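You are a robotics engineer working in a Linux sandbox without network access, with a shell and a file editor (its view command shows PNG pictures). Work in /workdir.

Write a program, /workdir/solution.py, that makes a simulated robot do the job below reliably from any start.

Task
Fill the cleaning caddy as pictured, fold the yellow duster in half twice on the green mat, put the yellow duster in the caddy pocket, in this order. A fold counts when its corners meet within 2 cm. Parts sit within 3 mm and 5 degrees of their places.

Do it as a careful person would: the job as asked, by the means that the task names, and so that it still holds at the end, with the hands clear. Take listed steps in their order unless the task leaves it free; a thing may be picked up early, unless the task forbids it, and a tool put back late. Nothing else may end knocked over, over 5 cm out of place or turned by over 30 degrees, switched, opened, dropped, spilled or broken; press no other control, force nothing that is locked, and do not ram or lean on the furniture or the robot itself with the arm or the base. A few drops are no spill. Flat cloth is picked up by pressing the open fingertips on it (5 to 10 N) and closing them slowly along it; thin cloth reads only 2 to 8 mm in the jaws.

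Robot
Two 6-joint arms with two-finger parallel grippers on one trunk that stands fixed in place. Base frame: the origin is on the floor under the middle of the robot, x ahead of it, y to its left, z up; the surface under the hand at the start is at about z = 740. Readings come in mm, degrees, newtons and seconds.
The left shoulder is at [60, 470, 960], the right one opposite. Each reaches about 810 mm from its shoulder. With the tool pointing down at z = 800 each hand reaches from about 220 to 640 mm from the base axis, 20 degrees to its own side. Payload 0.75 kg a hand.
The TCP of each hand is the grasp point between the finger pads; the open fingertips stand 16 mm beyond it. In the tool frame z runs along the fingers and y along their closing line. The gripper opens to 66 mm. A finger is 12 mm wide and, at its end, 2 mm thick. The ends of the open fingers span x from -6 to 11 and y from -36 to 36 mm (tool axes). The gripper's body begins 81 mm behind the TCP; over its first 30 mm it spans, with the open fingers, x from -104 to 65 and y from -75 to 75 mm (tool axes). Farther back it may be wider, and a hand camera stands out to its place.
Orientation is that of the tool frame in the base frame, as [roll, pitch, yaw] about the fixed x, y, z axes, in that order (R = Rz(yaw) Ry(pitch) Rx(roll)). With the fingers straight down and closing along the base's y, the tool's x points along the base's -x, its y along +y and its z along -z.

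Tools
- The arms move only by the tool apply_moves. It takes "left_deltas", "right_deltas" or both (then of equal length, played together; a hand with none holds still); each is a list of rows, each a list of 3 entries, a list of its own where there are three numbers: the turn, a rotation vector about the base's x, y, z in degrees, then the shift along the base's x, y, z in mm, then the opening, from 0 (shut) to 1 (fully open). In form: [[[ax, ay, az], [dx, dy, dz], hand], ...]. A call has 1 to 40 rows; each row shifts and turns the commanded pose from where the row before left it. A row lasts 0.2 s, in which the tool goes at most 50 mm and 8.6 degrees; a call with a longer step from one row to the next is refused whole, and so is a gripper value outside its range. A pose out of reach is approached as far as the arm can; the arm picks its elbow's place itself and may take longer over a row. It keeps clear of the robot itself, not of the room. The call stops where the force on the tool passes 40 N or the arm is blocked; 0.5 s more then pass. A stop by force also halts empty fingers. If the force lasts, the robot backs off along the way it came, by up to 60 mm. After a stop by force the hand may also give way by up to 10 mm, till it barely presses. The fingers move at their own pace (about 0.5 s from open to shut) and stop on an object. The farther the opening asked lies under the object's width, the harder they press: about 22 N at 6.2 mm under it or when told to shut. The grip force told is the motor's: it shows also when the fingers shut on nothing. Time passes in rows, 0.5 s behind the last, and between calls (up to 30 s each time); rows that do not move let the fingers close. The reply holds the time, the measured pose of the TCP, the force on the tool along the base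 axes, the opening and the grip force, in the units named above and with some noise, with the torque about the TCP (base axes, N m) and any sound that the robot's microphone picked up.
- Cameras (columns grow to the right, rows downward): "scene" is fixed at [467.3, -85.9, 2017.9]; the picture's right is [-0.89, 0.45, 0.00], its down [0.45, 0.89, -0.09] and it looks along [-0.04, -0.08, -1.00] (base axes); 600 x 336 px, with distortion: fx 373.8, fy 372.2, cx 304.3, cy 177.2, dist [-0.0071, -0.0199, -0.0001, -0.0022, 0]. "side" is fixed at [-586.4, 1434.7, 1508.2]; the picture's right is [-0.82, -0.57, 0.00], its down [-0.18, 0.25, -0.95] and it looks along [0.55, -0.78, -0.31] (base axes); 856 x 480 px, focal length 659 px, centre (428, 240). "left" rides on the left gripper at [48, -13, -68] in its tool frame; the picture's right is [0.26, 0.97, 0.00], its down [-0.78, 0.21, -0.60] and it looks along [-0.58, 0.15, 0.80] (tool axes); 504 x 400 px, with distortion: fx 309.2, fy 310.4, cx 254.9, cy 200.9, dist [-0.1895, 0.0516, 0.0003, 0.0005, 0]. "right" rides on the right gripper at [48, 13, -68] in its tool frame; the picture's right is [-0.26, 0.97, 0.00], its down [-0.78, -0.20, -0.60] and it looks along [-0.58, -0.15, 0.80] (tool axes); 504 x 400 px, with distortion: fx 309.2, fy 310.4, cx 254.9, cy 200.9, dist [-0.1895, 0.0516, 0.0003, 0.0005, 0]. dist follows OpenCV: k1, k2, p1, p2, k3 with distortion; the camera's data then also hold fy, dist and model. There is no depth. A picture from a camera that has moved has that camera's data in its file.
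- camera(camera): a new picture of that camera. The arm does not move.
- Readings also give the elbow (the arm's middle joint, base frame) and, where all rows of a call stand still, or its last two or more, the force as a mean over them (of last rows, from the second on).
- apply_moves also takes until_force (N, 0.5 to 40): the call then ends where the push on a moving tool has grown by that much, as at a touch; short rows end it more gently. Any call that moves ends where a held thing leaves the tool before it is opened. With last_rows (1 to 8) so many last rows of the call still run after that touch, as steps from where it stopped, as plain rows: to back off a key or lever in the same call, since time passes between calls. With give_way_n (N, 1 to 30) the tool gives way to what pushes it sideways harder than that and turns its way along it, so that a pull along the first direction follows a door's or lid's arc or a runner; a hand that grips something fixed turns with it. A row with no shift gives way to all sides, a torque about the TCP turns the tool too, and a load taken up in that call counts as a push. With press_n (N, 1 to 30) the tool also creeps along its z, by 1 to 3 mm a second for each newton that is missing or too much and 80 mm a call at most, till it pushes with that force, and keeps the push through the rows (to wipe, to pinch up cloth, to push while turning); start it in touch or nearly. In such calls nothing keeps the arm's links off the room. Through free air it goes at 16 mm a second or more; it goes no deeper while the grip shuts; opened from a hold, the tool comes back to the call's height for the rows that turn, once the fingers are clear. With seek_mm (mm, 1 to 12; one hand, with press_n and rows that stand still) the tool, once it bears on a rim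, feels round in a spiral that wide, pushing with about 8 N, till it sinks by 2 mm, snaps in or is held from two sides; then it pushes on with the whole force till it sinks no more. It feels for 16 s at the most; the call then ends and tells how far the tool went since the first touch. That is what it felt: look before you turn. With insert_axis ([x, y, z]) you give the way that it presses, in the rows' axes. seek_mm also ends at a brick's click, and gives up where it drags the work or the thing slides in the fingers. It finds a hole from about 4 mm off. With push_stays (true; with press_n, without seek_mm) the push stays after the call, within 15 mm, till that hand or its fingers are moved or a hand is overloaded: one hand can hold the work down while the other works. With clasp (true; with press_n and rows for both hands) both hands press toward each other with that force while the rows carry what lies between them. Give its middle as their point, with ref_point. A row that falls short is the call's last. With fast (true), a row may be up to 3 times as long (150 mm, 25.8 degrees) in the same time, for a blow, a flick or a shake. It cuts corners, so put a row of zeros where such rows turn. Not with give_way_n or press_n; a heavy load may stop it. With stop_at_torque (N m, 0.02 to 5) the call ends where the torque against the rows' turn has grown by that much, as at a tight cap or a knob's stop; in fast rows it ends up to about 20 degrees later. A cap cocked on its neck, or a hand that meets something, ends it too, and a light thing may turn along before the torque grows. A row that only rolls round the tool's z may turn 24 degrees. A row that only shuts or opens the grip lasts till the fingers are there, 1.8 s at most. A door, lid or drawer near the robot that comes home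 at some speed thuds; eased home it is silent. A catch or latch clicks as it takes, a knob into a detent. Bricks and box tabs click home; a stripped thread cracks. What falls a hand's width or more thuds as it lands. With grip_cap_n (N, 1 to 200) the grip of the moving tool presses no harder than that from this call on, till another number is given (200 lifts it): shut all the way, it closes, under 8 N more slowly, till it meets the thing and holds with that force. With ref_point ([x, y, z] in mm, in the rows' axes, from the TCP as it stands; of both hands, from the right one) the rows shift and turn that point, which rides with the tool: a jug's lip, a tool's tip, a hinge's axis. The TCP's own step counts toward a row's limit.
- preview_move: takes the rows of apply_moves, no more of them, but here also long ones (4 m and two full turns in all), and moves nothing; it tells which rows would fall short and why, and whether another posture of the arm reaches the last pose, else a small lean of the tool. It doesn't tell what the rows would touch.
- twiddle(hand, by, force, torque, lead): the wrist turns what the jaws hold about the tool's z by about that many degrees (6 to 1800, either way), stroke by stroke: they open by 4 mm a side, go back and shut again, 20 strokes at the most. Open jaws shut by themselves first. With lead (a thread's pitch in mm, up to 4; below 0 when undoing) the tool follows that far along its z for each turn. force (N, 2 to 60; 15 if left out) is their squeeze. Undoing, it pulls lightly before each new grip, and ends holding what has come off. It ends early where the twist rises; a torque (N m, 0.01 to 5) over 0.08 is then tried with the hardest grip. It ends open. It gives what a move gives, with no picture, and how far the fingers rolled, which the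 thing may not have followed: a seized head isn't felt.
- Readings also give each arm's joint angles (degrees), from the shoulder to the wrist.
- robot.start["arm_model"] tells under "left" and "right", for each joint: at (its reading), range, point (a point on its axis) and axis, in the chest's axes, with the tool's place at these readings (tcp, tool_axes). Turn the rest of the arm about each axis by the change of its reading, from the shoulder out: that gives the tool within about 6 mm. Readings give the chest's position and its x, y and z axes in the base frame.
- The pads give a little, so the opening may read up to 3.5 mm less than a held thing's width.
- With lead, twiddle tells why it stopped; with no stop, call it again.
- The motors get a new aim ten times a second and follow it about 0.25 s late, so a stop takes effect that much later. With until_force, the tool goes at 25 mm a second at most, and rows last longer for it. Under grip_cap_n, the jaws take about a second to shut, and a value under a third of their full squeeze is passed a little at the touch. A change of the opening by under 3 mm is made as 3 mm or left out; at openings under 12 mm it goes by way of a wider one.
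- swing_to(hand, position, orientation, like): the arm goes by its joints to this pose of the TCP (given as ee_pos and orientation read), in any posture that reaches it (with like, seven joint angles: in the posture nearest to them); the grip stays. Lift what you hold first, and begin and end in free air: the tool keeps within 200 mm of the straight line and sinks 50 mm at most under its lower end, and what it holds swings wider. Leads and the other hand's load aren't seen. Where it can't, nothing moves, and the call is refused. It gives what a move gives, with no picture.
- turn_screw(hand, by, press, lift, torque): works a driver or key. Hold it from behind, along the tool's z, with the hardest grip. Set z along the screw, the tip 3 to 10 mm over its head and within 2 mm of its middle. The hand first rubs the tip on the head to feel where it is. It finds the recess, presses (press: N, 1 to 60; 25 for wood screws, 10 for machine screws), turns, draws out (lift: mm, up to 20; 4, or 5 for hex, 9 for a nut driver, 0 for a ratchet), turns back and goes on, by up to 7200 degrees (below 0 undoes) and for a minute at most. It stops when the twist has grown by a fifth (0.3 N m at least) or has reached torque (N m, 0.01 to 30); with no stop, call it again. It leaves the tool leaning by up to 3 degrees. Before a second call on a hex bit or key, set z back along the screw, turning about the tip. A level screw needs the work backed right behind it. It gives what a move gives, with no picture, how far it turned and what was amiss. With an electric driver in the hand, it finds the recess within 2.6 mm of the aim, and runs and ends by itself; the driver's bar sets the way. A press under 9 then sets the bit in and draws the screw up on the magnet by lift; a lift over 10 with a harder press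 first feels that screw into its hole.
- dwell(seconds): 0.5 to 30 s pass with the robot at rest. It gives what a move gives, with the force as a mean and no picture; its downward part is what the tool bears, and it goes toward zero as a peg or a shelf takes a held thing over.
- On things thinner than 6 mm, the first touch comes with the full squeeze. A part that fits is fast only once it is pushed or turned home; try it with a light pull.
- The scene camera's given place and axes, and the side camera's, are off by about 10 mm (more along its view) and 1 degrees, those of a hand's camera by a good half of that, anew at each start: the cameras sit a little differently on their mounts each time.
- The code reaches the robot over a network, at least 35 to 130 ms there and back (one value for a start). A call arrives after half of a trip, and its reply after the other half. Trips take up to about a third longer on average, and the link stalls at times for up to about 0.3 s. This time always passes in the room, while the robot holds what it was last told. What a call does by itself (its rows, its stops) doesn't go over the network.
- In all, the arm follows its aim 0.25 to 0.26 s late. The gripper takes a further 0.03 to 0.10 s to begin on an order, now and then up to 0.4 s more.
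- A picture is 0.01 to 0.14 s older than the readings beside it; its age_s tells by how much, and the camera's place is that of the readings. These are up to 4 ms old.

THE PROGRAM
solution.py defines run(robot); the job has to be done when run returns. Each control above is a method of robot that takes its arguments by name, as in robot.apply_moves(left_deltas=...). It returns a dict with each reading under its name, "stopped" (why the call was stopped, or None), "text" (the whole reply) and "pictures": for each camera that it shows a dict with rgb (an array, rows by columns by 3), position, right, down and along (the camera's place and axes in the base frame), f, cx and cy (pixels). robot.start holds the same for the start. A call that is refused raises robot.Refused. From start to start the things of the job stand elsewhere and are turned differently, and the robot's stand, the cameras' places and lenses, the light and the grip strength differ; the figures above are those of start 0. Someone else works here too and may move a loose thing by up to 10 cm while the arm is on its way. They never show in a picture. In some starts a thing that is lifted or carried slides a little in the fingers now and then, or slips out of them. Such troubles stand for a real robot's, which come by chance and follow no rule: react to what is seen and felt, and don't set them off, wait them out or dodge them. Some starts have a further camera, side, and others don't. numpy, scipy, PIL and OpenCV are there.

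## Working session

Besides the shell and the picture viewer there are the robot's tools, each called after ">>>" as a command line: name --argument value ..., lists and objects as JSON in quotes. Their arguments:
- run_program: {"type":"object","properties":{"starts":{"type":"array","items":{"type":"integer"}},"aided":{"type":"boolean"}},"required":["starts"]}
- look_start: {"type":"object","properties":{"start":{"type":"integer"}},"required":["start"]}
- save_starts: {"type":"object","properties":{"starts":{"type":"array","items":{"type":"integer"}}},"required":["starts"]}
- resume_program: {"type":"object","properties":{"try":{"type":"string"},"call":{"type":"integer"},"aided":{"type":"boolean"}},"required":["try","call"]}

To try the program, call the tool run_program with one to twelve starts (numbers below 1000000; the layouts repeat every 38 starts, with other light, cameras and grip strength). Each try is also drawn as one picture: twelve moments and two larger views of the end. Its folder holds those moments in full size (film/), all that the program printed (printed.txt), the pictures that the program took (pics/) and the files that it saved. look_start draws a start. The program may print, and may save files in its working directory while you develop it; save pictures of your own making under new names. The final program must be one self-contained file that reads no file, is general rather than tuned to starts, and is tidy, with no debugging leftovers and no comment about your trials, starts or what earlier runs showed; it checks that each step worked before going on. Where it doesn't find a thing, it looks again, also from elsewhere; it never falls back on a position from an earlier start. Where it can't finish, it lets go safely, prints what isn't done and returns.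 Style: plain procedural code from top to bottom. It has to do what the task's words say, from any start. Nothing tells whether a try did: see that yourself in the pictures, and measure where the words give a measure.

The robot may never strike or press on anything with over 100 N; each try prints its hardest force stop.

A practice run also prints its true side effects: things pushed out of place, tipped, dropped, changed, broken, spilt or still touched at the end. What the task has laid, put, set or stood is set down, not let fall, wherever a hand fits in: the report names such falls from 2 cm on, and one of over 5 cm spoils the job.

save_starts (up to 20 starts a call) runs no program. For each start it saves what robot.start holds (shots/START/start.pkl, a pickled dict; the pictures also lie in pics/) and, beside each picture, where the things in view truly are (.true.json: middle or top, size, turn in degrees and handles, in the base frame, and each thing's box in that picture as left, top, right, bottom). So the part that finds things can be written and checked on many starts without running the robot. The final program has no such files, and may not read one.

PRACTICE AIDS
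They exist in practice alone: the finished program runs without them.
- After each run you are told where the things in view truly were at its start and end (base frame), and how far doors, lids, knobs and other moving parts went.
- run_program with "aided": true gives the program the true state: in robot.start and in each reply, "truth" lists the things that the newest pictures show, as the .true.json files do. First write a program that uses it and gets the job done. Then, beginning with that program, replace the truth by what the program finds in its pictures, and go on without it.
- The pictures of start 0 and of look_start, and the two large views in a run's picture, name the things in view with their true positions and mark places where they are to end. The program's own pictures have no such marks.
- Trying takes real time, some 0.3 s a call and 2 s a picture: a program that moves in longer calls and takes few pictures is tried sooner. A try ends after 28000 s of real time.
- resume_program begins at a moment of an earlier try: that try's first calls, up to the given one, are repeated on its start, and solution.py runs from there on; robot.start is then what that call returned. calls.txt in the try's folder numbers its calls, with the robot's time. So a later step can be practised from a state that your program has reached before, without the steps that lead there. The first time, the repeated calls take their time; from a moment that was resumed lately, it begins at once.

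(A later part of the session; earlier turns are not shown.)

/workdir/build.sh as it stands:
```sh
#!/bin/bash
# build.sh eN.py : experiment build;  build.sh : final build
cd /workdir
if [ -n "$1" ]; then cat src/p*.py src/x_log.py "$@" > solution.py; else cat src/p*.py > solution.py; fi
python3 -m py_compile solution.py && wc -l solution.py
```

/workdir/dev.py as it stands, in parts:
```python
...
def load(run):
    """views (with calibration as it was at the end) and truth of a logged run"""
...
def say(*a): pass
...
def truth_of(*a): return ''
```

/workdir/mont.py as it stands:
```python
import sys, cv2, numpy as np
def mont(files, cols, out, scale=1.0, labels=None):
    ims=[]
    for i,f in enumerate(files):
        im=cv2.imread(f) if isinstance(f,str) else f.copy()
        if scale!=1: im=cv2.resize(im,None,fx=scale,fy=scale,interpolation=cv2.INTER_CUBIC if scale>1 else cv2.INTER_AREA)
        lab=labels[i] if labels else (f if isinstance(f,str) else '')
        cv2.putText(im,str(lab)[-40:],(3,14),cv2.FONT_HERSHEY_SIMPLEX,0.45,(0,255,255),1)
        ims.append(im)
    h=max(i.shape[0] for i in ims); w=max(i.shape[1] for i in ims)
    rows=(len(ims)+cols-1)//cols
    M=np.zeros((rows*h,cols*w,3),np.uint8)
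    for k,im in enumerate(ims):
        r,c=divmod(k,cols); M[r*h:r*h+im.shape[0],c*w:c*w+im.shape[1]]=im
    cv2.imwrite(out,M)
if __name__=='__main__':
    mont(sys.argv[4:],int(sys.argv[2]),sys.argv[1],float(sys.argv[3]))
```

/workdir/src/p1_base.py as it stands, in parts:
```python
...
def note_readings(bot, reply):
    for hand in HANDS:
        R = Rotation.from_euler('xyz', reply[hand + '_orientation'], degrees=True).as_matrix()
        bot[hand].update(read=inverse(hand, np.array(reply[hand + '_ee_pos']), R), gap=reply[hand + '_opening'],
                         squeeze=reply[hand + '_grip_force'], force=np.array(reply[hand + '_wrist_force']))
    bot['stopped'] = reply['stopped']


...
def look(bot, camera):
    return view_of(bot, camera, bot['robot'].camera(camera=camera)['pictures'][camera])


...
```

>>> run_program --starts '[2,21,31]' --aided true

```text
start 2: the program ran to its end; ended at 978 s after 413 calls; force stops 0; side effects: none; picture: runs/013_start2/film.png
truly, at the start (base frame, mm): cleaning caddy middle [476.0, -413.0, 753.0], turned 97.0 degrees; contact spray can middle [777.0, 230.0, 792.0], turned 134.0 degrees; key polish bottle middle [531.0, 404.0, 788.0], turned -45.0 degrees; swab tube middle [747.0, 389.0, 782.0], turned 0.0 degrees; key brush middle [536.0, 268.0, 786.0], turned 174.0 degrees; head cleaner bottle middle [593.0, 230.0, 775.0], turned -6.0 degrees; fader grease pot middle [611.0, 324.0, 763.0], turned 71.0 degrees; dust blower middle [357.0, 399.0, 794.0], turned 70.0 degrees; cleaning cassette box middle [460.0, 236.0, 773.0], turned -110.0 degrees; screen wipes pack middle [439.0, 324.0, 770.0], turned 158.0 degrees; yellow duster middle [511.0, -36.0, 743.0], its own corners [[354.0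, 98.0, 743.0], [376.0, -182.0, 744.0], [659.0, -165.0, 743.0], [637.0, 115.0, 743.0]], 100% lying open; green mat top [510.0, -35.0, 742.0], turned -90.0 degrees; caddy pocket top [548.0, -403.0, 746.0], turned 97.0 degrees; yellow patch plug middle [393.0, 684.0, 745.0], turned -177.0 degrees; yellow patch plug middle [437.0, 684.0, 745.0], turned -176.0 degrees; yellow patch lead middle [415.0, 587.0, 742.0]
truly, at the end (base frame, mm): cleaning caddy middle [477.0, -413.0, 753.0], turned 98.0 degrees; contact spray can middle [343.0, -503.0, 798.0], turned -7.0 degrees; key polish bottle middle [336.0, -450.0, 794.0], turned 128.0 degrees; swab tube middle [330.0, -402.0, 788.0], turned -20.0 degrees; key brush middle [323.0, -355.0, 792.0], turned 109.0 degrees; head cleaner bottle middle [398.0, -498.0, 781.0], turned -118.0 degrees; fader grease pot middle [393.0, -440.0, 769.0], turned -13.0 degrees; dust blower middle [456.0, 371.0, 760.0], turned 76.0 degrees; cleaning cassette box middle [460.0, 236.0, 773.0], turned -110.0 degrees; screen wipes pack middle [439.0, 324.0, 770.0], turned 158.0 degrees; yellow duster middle [511.0, -36.0, 743.0], its own corners [[354.0, 98.0, 743.0], [376.0, -182.0, 744.0], [659.0, -165.0, 743.0], [637.0, 115.0, 743.0]], 100% lying open; green mat top [510.0, -35.0, 742.0], turned -90.0 degrees; caddy pocket top [550.0, -403.0, 746.0], turned 98.0 degrees; yellow patch plug middle [393.0, 684.0, 745.0], turned -177.0 degrees; yellow patch lead middle [415.0, 587.0, 742.0]; yellow patch plug middle [437.0, 684.0, 745.0], turned -176.0 degrees
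stopped in row 2 (left hand): the held thing left the tool; the commanded pose is now the measured one; trying again
stopped in row 2 (left hand): the held thing left the tool; the commanded pose is now the measured one; trying again
stopped in row 3 (left hand): the held thing left the tool; the commanded pose is now the measured one; trying again
stopped in row 2 (left hand): the held thing left the tool; the commanded pose is now the measured one; trying again
stopped in row 2 (left hand): the held thing left the tool; the commanded pose is now the measured one; trying again
stopped in row 3 (left hand): the held thing left the tool; the commanded pose is now the measured one; trying again
stopped in row 2 (left hand): the held thing left the tool; the commanded pose is now the measured one; trying again
stopped in row 2 (left hand): the held thing left the tool; the commanded pose is now the measured one; trying again
stopped in row 2 (left hand): the held thing left the tool; the commanded pose is now the measured one; trying again
stopped in row 2 (left hand): the held thing left the tool; the commanded pose is now the measured one; trying again
stopped in row 2 (left hand): the held thing left the tool; the commanded pose is now the measured one; trying again
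the dust blower is not where it was; trying again
FAILED dust blower
calls 413

start 21: the program ran to its end; ended at 832 s after 306 calls; force stops 0; side effects: none; picture: runs/013_start21/film.png
truly, at the start (base frame, mm): cleaning caddy middle [486.0, -427.0, 753.0], turned -94.0 degrees; contact spray can middle [410.0, 150.0, 792.0], turned 178.0 degrees; key polish bottle middle [485.0, 193.0, 788.0], turned -97.0 degrees; swab tube middle [319.0, 159.0, 782.0], turned -90.0 degrees; key brush middle [543.0, 143.0, 786.0], turned -118.0 degrees; head cleaner bottle middle [592.0, 263.0, 775.0], turned 72.0 degrees; fader grease pot middle [524.0, 309.0, 763.0], turned -44.0 degrees; dust blower middle [610.0, 194.0, 794.0], turned 91.0 degrees; cleaning cassette box middle [434.0, 292.0, 773.0], turned -50.0 degrees; screen wipes pack middle [748.0, 195.0, 770.0], turned -109.0 degrees; yellow duster middle [475.0, -102.0, 743.0], its own corners [[311.0, 23.0, 743.0], [348.0, -256.0, 744.0], [630.0, -223.0, 743.0], [593.0, 56.0, 743.0]], 100% lying open; green mat top [460.0, -85.0, 742.0], turned -90.0 degrees; caddy pocket top [413.0, -422.0, 746.0], turned -94.0 degrees; yellow patch plug middle [343.0, 634.0, 745.0], turned -177.0 degrees; yellow patch plug middle [387.0, 634.0, 745.0], turned -176.0 degrees; orange patch plug middle [433.0, 559.0, 745.0], turned -177.0 degrees
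truly, at the end (base frame, mm): cleaning caddy middle [487.0, -427.0, 753.0], turned -94.0 degrees; contact spray can middle [636.0, -366.0, 798.0], turned 114.0 degrees; key polish bottle middle [634.0, -419.0, 794.0], turned 169.0 degrees; swab tube middle [630.0, -469.0, 788.0], turned -78.0 degrees; key brush middle [626.0, -514.0, 792.0], turned 149.0 degrees; head cleaner bottle middle [582.0, -360.0, 781.0], turned -21.0 degrees; fader grease pot middle [576.0, -419.0, 769.0], turned -138.0 degrees; dust blower middle [716.0, 165.0, 764.0], turned 69.0 degrees; cleaning cassette box middle [434.0, 292.0, 773.0], turned -50.0 degrees; screen wipes pack middle [748.0, 195.0, 770.0], turned -109.0 degrees; yellow duster middle [475.0, -102.0, 743.0], its own corners [[311.0, 23.0, 743.0], [348.0, -256.0, 744.0], [630.0, -223.0, 743.0], [593.0, 56.0, 743.0]], 100% lying open; green mat top [460.0, -85.0, 742.0], turned -90.0 degrees; caddy pocket top [413.0, -422.0, 746.0], turned -94.0 degrees; yellow patch plug middle [343.0, 634.0, 745.0], turned -177.0 degrees; yellow patch plug middle [387.0, 634.0, 745.0], turned -176.0 degrees; yellow patch lead middle [365.0, 537.0, 742.0]
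stopped in row 2 (left hand): the held thing left the tool; the commanded pose is now the measured one; trying again
stopped in row 2 (left hand): the held thing left the tool; the commanded pose is now the measured one; trying again
the dust blower is not where it was; trying again
there is no way to take the dust blower; trying again
there is no way to take the dust blower; trying again
there is no way to take the dust blower; trying again
there is no way to take the dust blower; trying again
there is no way to take the dust blower; trying again
there is no way to take the dust blower; trying again
there is no way to take the dust blower; trying again
there is no way to take the dust blower; trying again
there is no way to take the dust blower; trying again
FAILED dust blower
calls 306

start 31: the program ran to its end; ended at 957 s after 331 calls; force stops 0; side effects: none; picture: runs/013_start31/film.png
truly, at the start (base frame, mm): cleaning caddy middle [511.0, -458.0, 753.0], turned 96.0 degrees; contact spray can middle [779.0, 224.0, 792.0], turned 89.0 degrees; key polish bottle middle [489.0, 215.0, 788.0], turned 144.0 degrees; swab tube middle [568.0, 187.0, 782.0], turned -85.0 degrees; key brush middle [575.0, 259.0, 786.0], turned -2.0 degrees; head cleaner bottle middle [391.0, 282.0, 775.0], turned 164.0 degrees; fader grease pot middle [303.0, 208.0, 763.0], turned 132.0 degrees; dust blower middle [703.0, 348.0, 794.0], turned -127.0 degrees; cleaning cassette box middle [464.0, 359.0, 773.0], turned -106.0 degrees; screen wipes pack middle [409.0, 194.0, 770.0], turned -88.0 degrees; yellow duster middle [444.0, -20.0, 743.0], its own corners [[287.0, 114.0, 743.0], [309.0, -166.0, 744.0], [592.0, -149.0, 743.0], [570.0, 131.0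, 743.0]], 100% lying open; green mat top [460.0, -35.0, 742.0], turned -90.0 degrees; caddy pocket top [584.0, -451.0, 746.0], turned 96.0 degrees; yellow patch plug middle [343.0, 684.0, 745.0], turned -177.0 degrees; yellow patch plug middle [387.0, 684.0, 745.0], turned -176.0 degrees; yellow patch lead middle [365.0, 587.0, 742.0]
truly, at the end (base frame, mm): cleaning caddy middle [514.0, -459.0, 753.0], turned 96.0 degrees; contact spray can middle [376.0, -546.0, 798.0], turned -10.0 degrees; key polish bottle middle [371.0, -493.0, 794.0], turned 44.0 degrees; swab tube middle [367.0, -444.0, 788.0], turned -80.0 degrees; key brush middle [361.0, -399.0, 792.0], turned -86.0 degrees; head cleaner bottle middle [431.0, -543.0, 781.0], turned -86.0 degrees; fader grease pot middle [427.0, -484.0, 769.0], turned 63.0 degrees; dust blower middle [786.0, 337.0, 760.0], turned -96.0 degrees; cleaning cassette box middle [464.0, 359.0, 773.0], turned -106.0 degrees; screen wipes pack middle [409.0, 194.0, 770.0], turned -88.0 degrees; yellow duster middle [444.0, -20.0, 743.0], its own corners [[287.0, 114.0, 743.0], [309.0, -166.0, 744.0], [592.0, -149.0, 743.0], [570.0, 131.0, 743.0]], 100% lying open; green mat top [460.0, -35.0, 742.0], turned -90.0 degrees; caddy pocket top [587.0, -451.0, 746.0], turned 96.0 degrees; yellow patch lead middle [365.0, 587.0, 742.0]; orange patch plug middle [433.0, 609.0, 745.0], turned -177.0 degrees; orange patch plug middle [477.0, 609.0, 745.0], turned -176.0 degrees
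stopped in row 2 (left hand): the held thing left the tool; the commanded pose is now the measured one; trying again
the dust blower is not where it was; trying again
there is no way to take the dust blower; trying again
there is no way to take the dust blower; trying again
there is no way to take the dust blower; trying again
there is no way to take the dust blower; trying again
there is no way to take the dust blower; trying again
there is no way to take the dust blower; trying again
there is no way to take the dust blower; trying again
there is no way to take the dust blower; trying again
there is no way to take the dust blower; trying again
there is no way to take the dust blower; trying again
FAILED dust blower
calls 331
```

```bash
cd /workdir && grep -n "" runs/013_start2/say.txt | cut -c1-220 | sed -n '1,200p' | head -190
```

```text
1:[46 117s] cal 0.20 [506.2 -35.7  -0.1] leaflet [692.9 -35.3 740. ]
2:[48 121s] caddy score 0.78 [ 469.4 -414.1  765.8] TRUTH [-2.1 -0.4] tilt 0
3:[52 134s] caddy [ 470.  -414.5  767.1] 722 0.9044321329639889 TRUTH [-1.5 -0.8] tilt 0
4:[65 151s]    pin key polish bottle [526.5 404.8 740.9] n 710 share 0.75 score 0.59 TRUTH [-2.4  1.1] tilt 0
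5:[65 151s]    pin contact spray can [775.6 228.7 740. ] n 514 share 0.83 score 0.67 TRUTH [0.8 0.1] tilt 0
6:[65 151s]    pin key brush [530.8 267.4 740.3] n 282 share 0.85 score 0.49 TRUTH [-1.9  0.5] tilt 0
7:[65 151s]    pin swab tube [744.1 389.3 740. ] n 371 share 0.86 score 0.61 TRUTH [-0.6  1.2] tilt 0
8:[65 151s]    pin fader grease pot [606.5 324.6 740.1] n 479 share 0.84 score 0.68 TRUTH [-1.5  1.5] tilt 0
9:[65 151s]    pin head cleaner bottle [588.3 229.8 740.3] n 461 share 0.84 score 0.48 TRUTH [-1.7  0.9] tilt 0
10:[65 151s]    pin dust blower [353.1 399.3 739.9] n 155 share 0.91 score 0.61 TRUTH [-1.   0.7] tilt 0
11:[65 151s]    pin screen wipes pack [434.2 323.5 740. ] n 467 share 0.84 score 0.63 TRUTH [-1.8  0.1] tilt 0
12:[65 151s]    pin cleaning cassette box [454.8 235.2 740.1] n 545 share 0.88 score 0.78 TRUTH [-2.1  0.1] tilt 0
13:[65 151s] == key polish bottle
14:[67 181s]    pin key polish bottle [525.7 404.5 740.2] n 145 share 0.94 score 0.54 TRUTH [-3.   1.2] tilt 0
15:[69 185s]    first [-1.1 -0.7  0.5]
16:[69 185s]    grip left key polish bottle tilt 1 [ 2.5  0.  42. ] off [-1.1 -0.7  0.5]
17:[74 194s]    held key polish bottle gap 38.7 [ 0.6  0.7 -0.6] [-0.2  0.   0. ] share 0.90
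18:[76 196s]    held key polish bottle gap 38.7 [ 0.  0. -0.] [-0.  0.  0.] share 0.89
19:[77 198s]    set [351.2 128.3 742. ] off [-1.  0.  1.] [-2.6  1.9  8.1]
20:[82 216s]    pin key polish bottle [353.4 130.3 741.9] n 159 share 0.87 score 0.58 TRUTH [1.3 1.2] tilt 0
21:[84 220s]    first [ 1.4 -0.1  1.4]
22:[84 220s]    grip right key polish bottle tilt 31 [ 2.2  0.  55.2] off [ 1.4 -0.1  1.4]
23:[89 233s]    held key polish bottle gap 38.5 [ 1.5 -0.1 -1.3] [-0.2  0.3  0.1] share 0.75
24:[89 233s]    caddy [ 0.4 -0.7  0.4] n 143 share 0.92
25:[91 235s]    held key polish bottle gap 38.5 [-0.  0.  0.] [-0. -0.  0.] share 0.76
26:[91 235s]    caddy [-0.4 -0.5  0. ] n 87 share 0.91
27:[95 242s]    STUCK [0. 0.] [ 0.9 -0.6  1.1] [ 1.  -1.1  0.6  1.9] [ 1.1 -1.3  0.3  2.2] [ 1.3  1.   2.9 11.6]
28:[98 253s]    held key polish bottle gap 38.5 [ 3.7  0.4 -2.3] [-0.3  4.9  0.2] share 0.78
29:[98 253s]    caddy [-0.7  2.  -0.3] n 58 share 0.98
30:[100 256s]    held key polish bottle gap 38.5 [ 0.3 -0.  -0.2] [ 0.   0.2 -0. ] share 0.81
31:[100 256s]    caddy [ 0.1 -0.  -0.2] n 70 share 1.00
32:[105 264s]    IN [-0.  0.] [ 1.6  1.2 -0. ] [ 0.5  0.8 -0.2  2.1] [ 1.2  2.2 -0.5  3.2] [-0.2  1.2 -0.6  0.3] [-0.2  0.6 -0.1  0.1]
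33:[106 265s]    down [ 1.6  2.3 -0.5] [-3.7 -1.3  2.5]
34:[107 265s]    held key polish bottle gap 38.5 [-0.1 -0.   0. ] [ 0.1 -0.1 -0. ] share 0.85
35:[107 265s]    seated? [ 1.7  2.8 -0.4] tilt 0.5
36:[109 270s]    END key polish bottle ([336.0, -450.0, 794.0], 0, 'caddy', [477.0, -413.0, 753.0])
37:[110 270s]    check key polish bottle n 54 share 0.89
38:[110 270s]    seated? [ 1.2 -0.1 -1.1] tilt 0.3
39:[110 270s] == contact spray can
40:[113 287s]    pin contact spray can [776.3 230.5 740. ] n 147 share 0.92 score 0.64 TRUTH [0.8 1.7] tilt 0
41:[115 292s]    first [-1.3  0.1 -0.8]
42:[115 292s]    grip left contact spray can tilt 60 [ 1.3  0.  99.1] off [-1.3  0.1 -0.8]
43:[120 305s]    held contact spray can gap 32.3 [ 0.5  0.6 -2.9] [-0.   1.5  0. ] share 0.81
44:[122 306s]    held contact spray can gap 32.3 [ 0.1 -0.  -0.2] [ 0.   0.2 -0. ] share 0.84
45:[123 309s]    set [ 351.2 -183.7  742. ] off [-0.8 -0.6  1.4] [-1.7  3.9  2.2]
46:[129 328s]    pin contact spray can [ 348.9 -183.8  741.7] n 143 share 0.90 score 0.54 TRUTH [-0.4  0.7] tilt 0
47:[131 332s]    first [ 1.   0.7 -0.2]
48:[131 332s]    grip right contact spray can tilt 1 [ 2.5  0.  70. ] off [ 1.   0.7 -0.2]
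49:[136 343s]    held contact spray can gap 33.7 [ 0.3 -0.3  1.3] [-0.   0.2 -0. ] share 0.77
50:[136 343s]    caddy [ 0.9 -0.7  0.4] n 128 share 0.92
51:[138 346s]    held contact spray can gap 33.7 [0.2 0.3 0. ] [-0.2  0.2  0. ] share 0.77
52:[138 346s]    caddy [-0.4  0.1  0.4] n 82 share 1.00
53:[143 354s]    IN [0. 0.] [ 0.4 -0.4 -0.2] [ 0.6  0.  -0.4  1.6] [-0.3  0.4 -1.2  1.2] [ 0.9 -0.1 -0.3 -2.4] [ 1.1  0.1 -0.4 -2.6]
54:[144 355s]    down [ 1.2  0.4 -1.1] [ 0.2 -0.2  2.8]
55:[145 355s]    held contact spray can gap 33.7 [ 0.5  0.3 -0. ] [-0.2  0.3  0. ] share 0.79
56:[145 355s]    seated? [ 1.1  0.9 -1.1] tilt 0.4
57:[147 360s]    END contact spray can ([343.0, -503.0, 798.0], 0, 'caddy', [477.0, -413.0, 753.0])
58:[148 360s]    check contact spray can n 109 share 0.75
59:[148 360s]    seated? [ 1.1 -0.3 -2.3] tilt 0.4
60:[148 360s] == key brush
61:[151 369s]    pin key brush [531.5 268.  739.9] n 116 share 0.94 score 0.59 TRUTH [-1.5  0.9] tilt 0
62:[153 373s]    first [ 0.1 -0.7  0.6]
63:[153 373s]    grip left key brush tilt 10 [ 2.5  0.  74.4] off [ 0.1 -0.7  0.6]
64:[158 382s]    held key brush gap 18.7 [-1.   0.4 -3.4] [ 0.1 -1.7 -0. ] share 0.82
65:[160 383s]    held key brush gap 18.7 [-0.  -0.  -0.1] [-0.  -0.1  0. ] share 0.82
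66:[161 386s]    set [351.2 -15.7 742. ] off [-0.5 -0.1  0.5] [-0.5  0.6  5.9]
67:[166 404s]    pin key brush [351.2 -15.1 742. ] n 108 share 0.78 score 0.32 TRUTH [-0.2  0.3] tilt 0
68:[168 408s]    first [ 0.8 -0.  -0.4]
69:[168 408s]    grip right key brush tilt 0 [ 2.5  0.  74. ] off [ 0.8 -0.  -0.4]
70:[173 416s]    held key brush gap 19.8 [-0.   0.3 -0.1] [-0.3 -0.  -0. ] share 0.90
71:[173 416s]    caddy [0.7 0.1 0.1] n 109 share 0.91
72:[175 418s]    held key brush gap 19.8 [-0.  0.  0.] [-0.  0. -0.] share 0.89
73:[175 418s]    caddy [ 0.   0.2 -0.2] n 86 share 0.95
74:[180 427s]    IN [0. 0.] [ 0.2 -0.4 -0.7] [0.1 0.1 0.4 2. ] [-0.7  0.2 -0.8  2.7] [ 0.7  0.6 -0.7 -3.1] [ 0.7  0.3  0.  -3.8]
75:[181 429s]    down [ 1.1  1.6 -0.7] [1.6 0.3 5. ]
76:[182 429s]    held key brush gap 19.8 [ 0.7 -0.4 -0.2] [ 0.3  0.4 -0. ] share 0.87
77:[182 429s]    seated? [ 0.5  1.2 -0.6] tilt 0.3
78:[184 434s]    END key brush ([323.0, -355.0, 792.0], 0, 'caddy', [477.0, -413.0, 753.0])
79:[185 434s]    check key brush n 80 share 0.55
80:[187 437s]    check key brush n 85 share 0.79
81:[187 437s]    seated? [0.7 0.7 0.6] tilt 0.1
82:[187 437s] == swab tube
83:[190 455s]    pin swab tube [744.1 390.5 739.6] n 107 share 0.93 score 0.67 TRUTH [-0.8  2.4] tilt 0
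84:[192 459s]    first [-2.2  0.8 -3.7]
85:[193 460s]    grip left swab tube tilt 31 [ 2.2  0.  60.2] off [-0.9  1.2 -1.2]
86:[198 471s]    held swab tube gap 28.2 [ 0.7  0.6 -2. ] [0.  1.6 0. ] share 0.69
87:[200 473s]    held swab tube gap 28.2 [-0.8  0.4  2.7] [-0.5 -3.8  0.3] share 0.72
88:[201 476s]    set [351.2 -75.7 742. ] off [-0.8  0.3 -0.3] [ 0.1 -0.3  2.8]
89:[206 495s]    pin swab tube [349.2 -72.7 741.7] n 107 share 0.80 score 0.48 TRUTH [0.6 0.8] tilt 0
90:[208 498s]    first [-0.2  0.2 -0.9]
91:[208 498s]    grip right swab tube tilt 1 [ 2.5  0.  59. ] off [-0.2  0.2 -0.9]
92:[213 508s]    held swab tube gap 28.6 [0.1 0.2 0.1] [-0.8 -0.2 -0. ] share 0.86
93:[213 508s]    caddy [ 0.5 -0.3  0.1] n 186 share 0.91
94:[215 511s]    held swab tube gap 28.4 [ 1.2 -0.3  3.8] [0.6 0.6 0. ] share 0.86
95:[215 511s]    caddy [-0.2  0.   0. ] n 81 share 0.98
96:[220 521s]    IN [0. 0.] [ 0.2 -0.3  0. ] [ 0.4 -0.1 -0.2  2.9] [ 0.   0.8 -0.2  2.1] [ 0.7  0.2 -0.3 -3.2] [ 1.   0.4  0.6 -2.3]
97:[221 523s]    down [1.1 0.5 1.6] [-3.6 -0.9 16.8]
98:[222 523s]    held swab tube gap 28.4 [ 0.4 -0.1  3.6] [0.  0.3 0. ] share 0.85
99:[222 523s]    seated? [ 1.2  0.  -2. ] tilt 0.4
100:[224 527s]    END swab tube ([329.0, -402.0, 788.0], 0, 'caddy', [477.0, -413.0, 753.0])
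101:[225 527s]    check swab tube n 78 share 0.73
102:[225 527s]    seated? [ 0.5 -0.2 -1.8] tilt 0.6
103:[225 527s] == fader grease pot
104:[228 553s]    pin fader grease pot [607.3 324.2 739.7] n 100 share 0.96 score 0.62 TRUTH [-0.9  1.1] tilt 0
105:[230 556s]    first [-1.3 -0.6 -0. ]
106:[230 556s]    grip left fader grease pot tilt 21 [ 2.3  0.  38.9] off [-1.3 -0.6 -0. ]
107:[235 567s]    held fader grease pot gap 41.6 [ 0.3  0.7 -0.5] [-0.  -0.5  0. ] share 0.85
108:[237 568s]    held fader grease pot gap 41.6 [ 0.1  0.  -0. ] [ 0.   0.1 -0. ] share 0.88
109:[238 571s]    set [399.2 -51.7 744. ] off [-0.1  1.1 -0.3] [0.6 0.  2.4]
110:[243 590s]    pin fader grease pot [398.7 -49.  743.8] n 98 share 0.80 score 0.52 TRUTH [0.7 0.5] tilt 1
111:[245 593s]    first [ 0.5 -0.6 -0.8]
112:[245 593s]    grip right fader grease pot tilt 0 [ 2.5  0.  42. ] off [ 0.5 -0.6 -0.8]
113:[250 603s]    held fader grease pot gap 41.6 [-0.3 -0.2  1.7] [-0.5 -0.  -0. ] share 0.92
114:[250 603s]    caddy [-0.4 -0.6 -0. ] n 149 share 0.94
115:[252 606s]    held fader grease pot gap 41.6 [0. 0. 0.] [0.  0.1 0. ] share 0.93
116:[252 606s]    caddy [-0.2  0.3 -0.4] n 94 share 0.93
117:[257 613s]    IN [0. 0.] [ 0.7  0.5 -0.1] [ 1.3 -0.3 -0.7  2.2] [-0.  -0.4 -0.2  1.4] [ 0.8  0.8 -0.8 -3.5] [ 1.4  0.2 -1.  -3. ]
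118:[258 614s]    down [ 1.5 -0.3 -1.2] [-0.1  0.   4. ]
119:[259 614s]    held fader grease pot gap 41.6 [ 0.   0.3 -0.4] [-0.3  0.   0. ] share 0.85
120:[259 614s]    seated? [ 1.4  0.  -0.9] tilt 0.3
121:[261 618s]    END fader grease pot ([393.0, -440.0, 769.0], 0, 'caddy', [477.0, -413.0, 753.0])
122:[262 618s]    check fader grease pot n 65 share 0.86
123:[262 618s]    seated? [ 1.1 -0.3 -1.1] tilt 0.5
124:[262 618s] == head cleaner bottle
125:[265 642s]    pin head cleaner bottle [589.3 229.6 739.8] n 112 share 0.89 score 0.51 TRUTH [-1.1  0.8] tilt 0
126:[267 646s]    first [-1.3 -0.6  1.8]
127:[267 646s]    grip left head cleaner bottle tilt 21 [ 2.3  0.  38.9] off [-1.3 -0.6  1.8]
128:[272 655s]    held head cleaner bottle gap 25.3 [-1.   0.7 -0.4] [-0.3 -0.5  0.1] share 0.79
129:[274 657s]    held head cleaner bottle gap 25.3 [ 0.  -0.  -0.1] [ 0.  -0.1 -0. ] share 0.77
130:[275 659s]    set [351.2 -63.7 742. ] off [-0.   0.3  0.7] [-0.5  0.9  4.7]
131:[280 678s]    pin head cleaner bottle [351.1 -62.3 741.9] n 104 share 0.83 score 0.49 TRUTH [-0.4 -0.1] tilt 0
132:[282 682s]    first [-0.   1.2 -1.5]
133:[282 682s]    grip right head cleaner bottle tilt 1 [ 2.5  0.  42. ] off [-0.   1.2 -1.5]
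134:[287 691s]    held head cleaner bottle gap 25.3 [1.3 0.1 0.6] [-0.5  1.7  0. ] share 0.84
135:[287 691s]    caddy [-0.2 -0.2  0.4] n 68 share 0.97
136:[289 694s]    held head cleaner bottle gap 25.3 [-1.4 -0.6 -0.3] [ 0.7 -1.7 -0. ] share 0.82
137:[289 694s]    caddy [ 0.   0.1 -0.1] n 43 share 1.00
138:[294 701s]    IN [0. 0.] [ 0.9 -0.5 -1.2] [ 1.7 -0.2 -0.4  2.9] [-1.5  0.5 -1.3  1. ] [ 0.6 -0.4 -1.1 -3.7] [ 1.3 -0.3 -1.  -2.2]
139:[295 703s]    down [ 1.2 -0.1 -1.1] [-0.6 -0.1  3. ]
140:[296 703s]    held head cleaner bottle gap 25.3 [-0.4 -0.4 -0.2] [ 0.4 -0.6  0. ] share 0.92
141:[296 703s]    seated? [ 1.1 -0.5 -0.9] tilt 0.4
142:[298 708s]    END head cleaner bottle ([398.0, -498.0, 781.0], 0, 'caddy', [477.0, -413.0, 753.0])
143:[299 708s]    check head cleaner bottle n 70 share 0.93
144:[299 708s]    seated? [ 0.6 -0.4 -0.7] tilt 0.0
145:[299 708s] == dust blower
146:[302 722s]    pin dust blower [351.8 399.  740.1] n 79 share 0.96 score 0.63 TRUTH [-2.4  0.4] tilt 0
147:[304 726s]    first [ 1.4 -0.1  2.9]
148:[305 727s]    grip left dust blower tilt 0 [ 2.5  0.  42. ] off [-0.6  0.2 -1.2]
149:[308 731s] TROUBLE stopped in row 2 (left hand): the held thing left the tool; the commanded pose is now the measured one
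150:[313 747s]    pin dust blower [350.7 398.7 740.2] n 79 share 0.91 score 0.60 TRUTH [-2.6  0.2] tilt 0
151:[315 750s]    first [1.4 0.7 1.4]
152:[315 750s]    grip left dust blower tilt 0 [ 2.5  0.  42. ] off [1.4 0.7 1.4]
153:[318 754s] TROUBLE stopped in row 2 (left hand): the held thing left the tool; the commanded pose is now the measured one
154:[323 770s]    pin dust blower [353.4 399.7 740.2] n 79 share 0.95 score 0.61 TRUTH [-2.9  0.1] tilt 0
155:[325 774s]    first [ 0.5 -1.1  1. ]
156:[325 774s]    grip left dust blower tilt 0 [ 2.5  0.  42. ] off [ 0.5 -1.1  1. ]
157:[327 777s] TROUBLE stopped in row 3 (left hand): the held thing left the tool; the commanded pose is now the measured one
158:[332 795s]    pin dust blower [352.7 399.7 740.2] n 79 share 0.94 score 0.63 TRUTH [-2.6  0.1] tilt 0
159:[334 799s]    first [ 1.9 -0.8  1.1]
160:[334 799s]    grip left dust blower tilt 0 [ 2.5  0.  42. ] off [ 1.9 -0.8  1.1]
161:[337 803s] TROUBLE stopped in row 2 (left hand): the held thing left the tool; the commanded pose is now the measured one
162:[342 818s]    pin dust blower [352.1 398.3 740.2] n 78 share 0.95 score 0.61 TRUTH [-3.1 -0.3] tilt 0
163:[344 821s]    first [1.5 0.2 0.9]
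164:[344 821s]    grip left dust blower tilt 0 [ 2.5  0.  42. ] off [1.5 0.2 0.9]
165:[347 826s] TROUBLE stopped in row 2 (left hand): the held thing left the tool; the commanded pose is now the measured one
166:[352 842s]    pin dust blower [352.5 399.2 740.2] n 79 share 0.91 score 0.62 TRUTH [-2.7 -0.3] tilt 0
167:[354 846s]    first [ 1.1 -1.1  0.6]
168:[354 846s]    grip left dust blower tilt 0 [ 2.5  0.  42. ] off [ 1.1 -1.1  0.6]
169:[356 849s] TROUBLE stopped in row 3 (left hand): the held thing left the tool; the commanded pose is now the measured one
170:[361 864s]    pin dust blower [352.9 399.1 740.2] n 79 share 0.89 score 0.59 TRUTH [-2.3  0.6] tilt 0
171:[363 868s]    first [ 1.4 -1.   0.7]
172:[363 868s]    grip left dust blower tilt 0 [ 2.5  0.  42. ] off [ 1.4 -1.   0.7]
173:[366 872s] TROUBLE stopped in row 2 (left hand): the held thing left the tool; the commanded pose is now the measured one
174:[371 887s]    pin dust blower [353.7 397.8 740.2] n 79 share 0.92 score 0.64 TRUTH [-2.5  0.4] tilt 0
175:[373 891s]    first [2.  0.7 0.9]
176:[373 891s]    grip left dust blower tilt 0 [ 2.5  0.  42. ] off [2.  0.7 0.9]
177:[376 896s] TROUBLE stopped in row 2 (left hand): the held thing left the tool; the commanded pose is now the measured one
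178:[381 910s]    pin dust blower [354.  398.6 740.2] n 78 share 0.96 score 0.62 TRUTH [-2.3  0.1] tilt 0
179:[383 913s]    first [-0.7  0.6 -0.4]
180:[383 913s]    grip left dust blower tilt 0 [ 2.5  0.  42. ] off [-0.7  0.6 -0.4]
181:[386 918s] TROUBLE stopped in row 2 (left hand): the held thing left the tool; the commanded pose is now the measured one
182:[391 931s]    pin dust blower [353.9 399.9 740.2] n 78 share 0.95 score 0.57 TRUTH [-2.4  0.4] tilt 0
183:[393 935s]    first [1.2 0.1 1. ]
184:[393 935s]    grip left dust blower tilt 0 [ 2.5  0.  42. ] off [1.2 0.1 1. ]
185:[396 940s] TROUBLE stopped in row 2 (left hand): the held thing left the tool; the commanded pose is now the measured one
186:[401 954s]    pin dust blower [354.2 398.3 740.2] n 78 share 0.96 score 0.61 TRUTH [-3.1 -0.2] tilt 0
187:[403 958s]    first [ 1.4 -1.4  0.5]
188:[403 958s]    grip left dust blower tilt 0 [ 2.5  0.  42. ] off [ 1.4 -1.4  0.5]
189:[406 962s] TROUBLE stopped in row 2 (left hand): the held thing left the tool; the commanded pose is now the measured one
190:[411 975s]    pin dust blower [357.  394.4 740.1] n 78 share 0.14 score -0.04 TRUTH [-96.3  24. ] tilt 95
```

```bash
cd /workdir && cat > t_q.py <<'E'
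import pickle,sys,numpy as np
np.set_printoptions(precision=1,suppress=True,linewidth=200)
run,a,b=sys.argv[1],int(sys.argv[2]),int(sys.argv[3])
names=sys.argv[4:]
L=pickle.load(open(f'runs/{run}/log.pkl','rb'))
for e in L:
    if a<=e['n']<=b:
        r=e['reply']; kw=e['kw']
        s=''
        for h in ('left','right'):
            if h+'_deltas' in kw:
                d=kw[h+'_deltas']; s+=f" {h} rows{len(d)} sum{np.sum([x[1] for x in d],0)} grip{[round(x[2]*66,1) for x in d][-3:]} -> pos{np.array(r[h+'_ee_pos'])} gap{r[h+'_opening']} sq{r[h+'_grip_force']} F{np.array(r[h+'_wrist_force'])}"
        t={x['name']:x for x in r.get('truth',[])}
        print(e['n'],e['call'],s,r.get('stopped'),[ (t[n].get('centre'),t[n].get('tilt')) for n in names if n in t])
E
python3 t_q.py 013_start2 302 320 'dust blower' | cut -c1-300; python3 t_q.py 013_start2 400 411 'dust blower' | cut -c1-300; grep -n "blower" runs/013_start31/say.txt | head; grep -n "blower" runs/013_start21/say.txt | head
```

```text
302 camera  None [([357.0, 399.0, 794.0], 0)]
303 apply_moves  left rows2 sum[ 32.6   0.1 -24.6] grip[62.0, 62.0] -> pos[358.  396.8 858.3] gap62.0 sq0.1 F[-3.9  0.8  0.3] None [([357.0, 399.0, 794.0], 0)]
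304 apply_moves  left rows8 sum[ -4.    2.8 -77.5] grip[62.0, 62.0, 62.0] -> pos[361.3 398.6 785.2] gap62.0 sq0.1 F[ 0.9 -0.8  2.3] None [([357.0, 399.0, 794.0], 0)]
305 apply_moves  left rows1 sum[-1.4  0.4 -3. ] grip[62.0] -> pos[359.3 399.  781. ] gap62.0 sq0.2 F[1.1 0.3 2.4] None [([357.0, 399.0, 794.0], 0)]
306 apply_moves  left rows3 sum[0. 0. 0.] grip[55.3, 48.7, 42.0] -> pos[358.5 399.8 780.2] gap42.0 sq0.4 F[1.4 0.2 1.2] None [([357.0, 400.0, 794.0], 0)]
307 apply_moves  left rows2 sum[0. 0. 0.] grip[39.0, 36.0] -> pos[358.6 399.4 780.5] gap36.3 sq0.5 F[-0.2 -0.6  0.8] stopped in row 2 (left hand): the held thing left the tool; the commanded pose is now the measured one [([357.0, 399.0, 794.0], 0)]
308 swing_to  None [([357.0, 400.0, 794.0], 1)]
309 apply_moves  left rows1 sum[0. 0. 0.] grip[44.7] -> pos[358.7 399.7 780.8] gap44.4 sq0.0 F[-1.4  0.9 -0.2] None [([357.0, 400.0, 794.0], 0)]
310 apply_moves  left rows12 sum[ -0.4  -2.5 109.4] grip[44.7, 44.7, 44.7] -> pos[358.  396.5 884.9] gap44.2 sq0.0 F[ 0.3 -0.3 -4.4] None [([356.0, 399.0, 794.0], 0)]
311 apply_moves  right rows1 sum[0. 0. 0.] grip[42.3] -> pos[ 281.8 -623.2 1018.6] gap42.2 sq0.1 F[-1.2  0.9 -1.4] None [([356.0, 399.0, 794.0], 0)]
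312 apply_moves  left rows3 sum[-31.2  -0.8  -4.8] grip[66.0, 66.0, 66.0] -> pos[330.  395.9 885. ] gap66.0 sq0.1 F[ 5.  -1.4 -1.2] None [([356.0, 399.0, 794.0], 0)]
313 camera  None [([356.0, 399.0, 794.0], 0)]
314 apply_moves  left rows2 sum[ 32.1   0.7 -29.4] grip[62.0, 62.0] -> pos[357.3 395.9 857.5] gap62.0 sq0.0 F[-4.6  0.8  0.2] None [([356.0, 399.0, 794.0], 0)]
315 apply_moves  left rows8 sum[ -3.9   3.  -77.5] grip[62.0, 62.0, 62.0] -> pos[360.2 399.3 783.8] gap62.0 sq0.0 F[0.8 0.2 2.2] None [([356.0, 399.0, 794.0], 0)]
316 apply_moves  left rows3 sum[0. 0. 0.] grip[55.3, 48.7, 42.0] -> pos[359.1 399.1 782.2] gap40.7 sq2.3 F[ 0.5 -0.6  2.9] None [([357.0, 400.0, 794.0], 0)]
317 apply_moves  left rows2 sum[0. 0. 0.] grip[39.0, 36.0] -> pos[358.9 399.  782.5] gap34.3 sq7.3 F[-2.8  0.9  0.5] stopped in row 2 (left hand): the held thing left the tool; the commanded pose is now the measured one [([356.0, 400.0, 794.0], 0)]
318 swing_to  None [([356.0, 400.0, 794.0], 0)]
319 apply_moves  left rows1 sum[0. 0. 0.] grip[42.3] -> pos[359.  399.  782.7] gap42.5 sq0.6 F[-3.8  0.7  0.3] None [([356.0, 400.0, 794.0], 0)]
320 apply_moves  left rows12 sum[ -0.4  -2.8 109.4] grip[42.3, 42.3, 42.3] -> pos[359.1 397.  887. ] gap42.5 sq1.2 F[ 2.5 -0.5 -4.2] None [([357.0, 400.0, 898.0], 0)]
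400 apply_moves  left rows4 sum[-33.2   1.1  -6.3] grip[66.0, 66.0, 66.0] -> pos[332.7 397.3 884.7] gap65.6 sq0.0 F[ 6.  -0.9 -1.7] None [([360.0, 399.0, 794.0], 0)]
401 camera  None [([360.0, 399.0, 794.0], 0)]
402 apply_moves  left rows2 sum[ 33.7  -0.3 -29.5] grip[62.0, 62.0] -> pos[362.4 396.2 857.6] gap61.6 sq0.0 F[-5.2  1.6  1.1] None [([360.0, 399.0, 794.0], 0)]
403 apply_moves  left rows8 sum[ -4.3   1.1 -77.5] grip[62.0, 62.0, 62.0] -> pos[363.6 396.7 782.9] gap61.6 sq0.0 F[ 1.2 -1.   3.3] None [([360.0, 399.0, 794.0], 0)]
404 apply_moves  left rows3 sum[0. 0. 0.] grip[55.3, 48.7, 42.0] -> pos[362.1 396.8 781.8] gap42.0 sq1.2 F[ 3.  -0.9  1.6] None [([359.0, 398.0, 794.0], 0)]
405 apply_moves  left rows2 sum[0. 0. 0.] grip[39.0, 36.0] -> pos[362.1 395.9 781.8] gap36.1 sq0.1 F[ 0.1 -0.3  1.4] stopped in row 2 (left hand): the held thing left the tool; the commanded pose is now the measured one [([359.0, 396.0, 794.0], 1)]
406 swing_to  None [([359.0, 399.0, 794.0], 2)]
407 apply_moves  left rows1 sum[0. 0. 0.] grip[42.5] -> pos[362.3 396.5 782.4] gap42.5 sq0.3 F[-1.6  0.8  0.1] None [([359.0, 398.0, 794.0], 0)]
408 apply_moves  left rows12 sum[ -0.4  -2.4 109.8] grip[42.5, 42.5, 42.5] -> pos[362.9 393.8 887.1] gap42.5 sq0.7 F[ 1.2 -0.8 -4.2] None [([360.0, 397.0, 899.0], 0)]
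409 apply_moves  right rows1 sum[0. 0. 0.] grip[66.0] -> pos[ 283.  -623.2 1019. ] gap66.0 sq0.0 F[ 0.1  0.6 -0.3] None [([360.0, 397.0, 899.0], 0)]
410 apply_moves  left rows4 sum[-32.4   2.1  -6.4] grip[66.0, 66.0, 66.0] -> pos[333.  395.4 885.4] gap66.0 sq0.0 F[ 6.8 -2.2  0.2] None [([456.0, 371.0, 760.0], 94)]
411 camera  None [([456.0, 371.0, 760.0], 95)]
10:[66 148s]    pin dust blower [715.9 342.4 740.5] n 354 share 0.90 score 0.64 TRUTH [4.  0.3] tilt 0
140:[291 693s] == dust blower
141:[294 711s]    pin dust blower [715.3 342.2 740.2] n 102 share 1.00 score 0.60 TRUTH [3.1 0.2] tilt 0
143:[296 715s]    grip left dust blower tilt 30 [ 2.2  0.  43.2] off [ 0.9 -0.8  2. ]
145:[304 738s]    pin dust blower [730.4 339.8 740.2] n 104 share 0.17 score 0.30 TRUTH [-64.6   9.5] tilt 95
146:[304 738s]    pin dust blower [769.4 335.3 739.9] n 105 share 0.25 score 0.45 TRUTH [-25.5   5. ] tilt 95
147:[304 738s] TROUBLE the dust blower is not where it was
148:[311 748s]    pin dust blower [745.2 338.5 764.5] n 210 share 0.87 score 0.59 TRUTH [3.6 0. ] tilt 95
149:[311 748s] TROUBLE there is no way to take the dust blower
150:[313 770s] TROUBLE there is no way to take the dust blower
10:[67 155s]    pin dust blower [611.8 195.1 740.7] n 392 share 0.90 score 0.66 TRUTH [ 0.5 -0.1] tilt 0
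127:[258 608s] == dust blower
128:[261 628s]    pin dust blower [611.1 195.1 740.5] n 100 share 0.97 score 0.64 TRUTH [-0.1 -0.2] tilt 0
130:[263 632s]    grip left dust blower tilt 20 [ 2.3  0.  42.9] off [0.4 0.3 0.6]
132:[271 650s]    pin dust blower [610.  194.4 740.4] n 100 share 0.97 score 0.63 TRUTH [-0.1 -1. ] tilt 0
134:[273 654s]    grip left dust blower tilt 20 [ 2.3  0.  42.9] off [0.3 0.3 0.9]
136:[281 671s]    pin dust blower [609.9 191.5 740. ] n 100 share 0.11 score -0.02 TRUTH [-107.4   24.5] tilt 82
137:[281 671s]    pin dust blower [687.  176.5 740. ] n 104 share 0.35 score 0.43 TRUTH [-30.1   9.3] tilt 82
138:[281 671s] TROUBLE the dust blower is not where it was
139:[288 681s]    pin dust blower [667.  182.9 759.7] n 230 share 0.84 score 0.59 TRUTH [ 0.9 -0.8] tilt 82
```

```bash
cd /workdir && sed -n '300,310p' runs/013_start2/calls.txt | cut -c1-200; cat dev.py; cat >> src/x_log.py <<'E'


def load_state(bot, run, call):
    entry = [e for e in pickle.load(open(f'/workdir/runs/{run}/log.pkl', 'rb')) if e['n'] == call][0]
    old = pickle.load(open(f'/workdir/runs/{run}/bot.pkl', 'rb'))
    bot.update(pickle.loads(entry['state']))
    if 'ground' in old:
        bot['ground'] = old['ground']
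    note_readings(bot, bot['robot'].start)
    bot['robot'].n = call
E
cat > e4.py <<'E'
def experiment(bot):
    load_state(bot, '013_start2', 305)
    r = bot['robot']
    still = lambda g, n: [[[0, 0, 0], [0, 0, 0], g]] * n
    for cap in (200, 12, 8, 200):
        a = r.apply_moves(left_deltas=still(46 / 66, 2), grip_cap_n=cap)
        for i in range(3):
            a = r.apply_moves(left_deltas=still(0., 2))
            say(cap, a['left_opening'], a['left_grip_force'], a['stopped'], a['clock'], truth_of('dust blower'))
        note_readings(bot, a)
        look(bot, 'left')
        for g in (40, 46, 52, 60):
            a = r.apply_moves(left_deltas=still(g / 66, 2))
            say('open', g, a['left_opening'], a['left_grip_force'], a['stopped'], truth_of('dust blower'))
E
./build.sh e4.py
```

```text
300 719.1 s apply_moves
301 722.2 s apply_moves
302 722.3 s camera
303 723.6 s apply_moves
304 725.9 s apply_moves
305 726.7 s apply_moves
306 728.7 s apply_moves
307 729.9 s apply_moves
308 731.2 s swing_to
309 732.7 s apply_moves
310 735.8 s apply_moves
"""offline helpers: exec the src parts into one namespace"""
import glob,pickle,json,sys,numpy as np,cv2
np.set_printoptions(precision=2,suppress=True,linewidth=200)
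for f in sorted(glob.glob('/workdir/src/p*.py')): exec(compile(open(f).read(),f,'exec'),globals())
from mont import mont
def fakebot():
    return {'gains':{},**{h:dict(errors=0*ERROR_SPREAD,gap=66.) for h in HANDS}}
def bgr(v): return np.clip(v['rgb'][...,::-1],0,255).astype(np.uint8).copy()
def dots(im,uv,col=(0,0,255),s=1,r=1):
    for u in np.asarray(uv).reshape(-1,2):
        if np.all(np.abs(u)<3000): cv2.circle(im,(int(round((u[0]+.5)*s*16-8)),int(round((u[1]+.5)*s*16-8))),int(r*16),col,-1,cv2.LINE_AA,4)
    return im
def shot(s,cam='scene'):
    st=pickle.load(open(f'/workdir/shots/{s}/start.pkl','rb'))
    T={}
    for c in ('scene','left','right','side'):
        try:
            for t in json.load(open(f'/workdir/shots/{s}/pics/000_{c}.true.json'))['things']: T[t['name']]=t
        except FileNotFoundError: pass
    return (view_of(fakebot(),cam,st['pictures'][cam]) if cam in st['pictures'] else None),T
def load(run):
    """views (with calibration as it was at the end) and truth of a logged run"""
    L=pickle.load(open(f'/workdir/runs/{run}/log.pkl','rb')); bot=fakebot(); V=[]; T={}
    for e in L:
        if 'bot' in e:
            for h in HANDS: bot[h]['errors']=np.r_[e['bot'][h]['errors'],np.zeros(5)][:17]
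            bot['mat']=e['mat']
    for e in L:
        for t in e['reply'].get('truth',[]): T.setdefault(t['name'],t)
        if e['call']=='camera':
            c=e['kw']['camera']
            for h in HANDS: bot[h]['gap']=float(e['bot'][h]['gap'])
            v=view_of(bot,c,e['reply']['pictures'][c]); v['tag']=e['tag']; v['n']=e['n']; v['truth']={t['name']:t for t in e['reply'].get('truth',[])}; V.append(v)
    return bot,V,T,L
def load8(s):
    """run 008 recalibrated with the present code (cached)"""
    import os
    bot,V,T,L=load(f'008_start{s}'); f=f'/workdir/v/cal8_{s}.pkl'
    if not os.path.exists(f):
        calibrate(bot,[v for v in V if v['tag']=='mat'],bot['mat']); pickle.dump(bot,open(f,'wb'))
    bot=pickle.load(open(f,'rb')); bot['gains']={}
    for v in V:
        if v['camera'] in HANDS: place_camera(v,bot[v['camera']]['errors'])
    return bot,V,T
NAMES=['contact spray can','key polish bottle','swab tube','key brush','head cleaner bottle','fader grease pot','dust blower','cleaning cassette box','screen wipes pack']
def to_cal(bot,T,c):
    """truth point -> calibrated frame"""
    return at_height(bot['mat'],0)+rot_z(bot['mat'][2])@(np.array(c,float)-at_height(T['green mat']['top'],0))
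def views9(run,tags=None):
    """views of a logged run with the state at the time"""
    L=pickle.load(open(f'/workdir/runs/{run}/log.pkl','rb')); V=[]; last=None
    for e in L:
        if e['call']=='camera' and (tags is None or e['tag'].startswith(tags)):
            bot=pickle.loads(e['state']); c=e['kw']['camera']
            v=view_of(bot,c,e['reply']['pictures'][c]); v.update(tag=e['tag'],n=e['n'],bot=bot,truth={t['name']:t for t in e['reply'].get('truth',[])}); V.append(v)
    return V
def say(*a): pass
def truth_off(*a): return ''
TAG=['']
def truth_of(*a): return ''
1682 solution.py
```

>>> resume_program --try "013_start2" --call 305 --aided true

```text
start 2: the program ran to its end; ended at 772 s after 38 calls; force stops 0; side effects: none; picture: runs/014_start2/film.png
truly, at the start (base frame, mm): cleaning caddy middle [476.0, -413.0, 753.0], turned 97.0 degrees; contact spray can middle [777.0, 230.0, 792.0], turned 134.0 degrees; key polish bottle middle [531.0, 404.0, 788.0], turned -45.0 degrees; swab tube middle [747.0, 389.0, 782.0], turned 0.0 degrees; key brush middle [536.0, 268.0, 786.0], turned 174.0 degrees; head cleaner bottle middle [593.0, 230.0, 775.0], turned -6.0 degrees; fader grease pot middle [611.0, 324.0, 763.0], turned 71.0 degrees; dust blower middle [357.0, 399.0, 794.0], turned 70.0 degrees; cleaning cassette box middle [460.0, 236.0, 773.0], turned -110.0 degrees; screen wipes pack middle [439.0, 324.0, 770.0], turned 158.0 degrees; yellow duster middle [511.0, -36.0, 743.0], its own corners [[354.0, 98.0, 743.0], [376.0, -182.0, 744.0], [659.0, -165.0, 743.0], [637.0, 115.0, 743.0]], 100% lying open; green mat top [510.0, -35.0, 742.0], turned -90.0 degrees; caddy pocket top [548.0, -403.0, 746.0], turned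 97.0 degrees; yellow patch plug middle [393.0, 684.0, 745.0], turned -177.0 degrees; yellow patch plug middle [437.0, 684.0, 745.0], turned -176.0 degrees; yellow patch lead middle [415.0, 587.0, 742.0]
truly, at the end (base frame, mm): cleaning caddy middle [477.0, -413.0, 753.0], turned 98.0 degrees; contact spray can middle [343.0, -503.0, 798.0], turned -7.0 degrees; key polish bottle middle [336.0, -450.0, 794.0], turned 128.0 degrees; swab tube middle [330.0, -402.0, 788.0], turned -20.0 degrees; key brush middle [323.0, -355.0, 792.0], turned 109.0 degrees; head cleaner bottle middle [398.0, -498.0, 781.0], turned -118.0 degrees; fader grease pot middle [393.0, -440.0, 769.0], turned -13.0 degrees; dust blower middle [358.0, 399.0, 794.0], turned 70.0 degrees; cleaning cassette box middle [460.0, 236.0, 773.0], turned -110.0 degrees; screen wipes pack middle [439.0, 324.0, 770.0], turned 158.0 degrees; yellow duster middle [511.0, -36.0, 743.0], its own corners [[354.0, 98.0, 743.0], [376.0, -182.0, 744.0], [659.0, -165.0, 743.0], [637.0, 115.0, 743.0]], 100% lying open; green mat top [510.0, -35.0, 742.0], turned -90.0 degrees; caddy pocket top [550.0, -403.0, 746.0], turned 98.0 degrees; orange patch lead middle [505.0, 512.0, 742.0]; yellow patch lead middle [415.0, 587.0, 742.0]; orange patch plug middle [483.0, 609.0, 745.0], turned -177.0 degrees
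```

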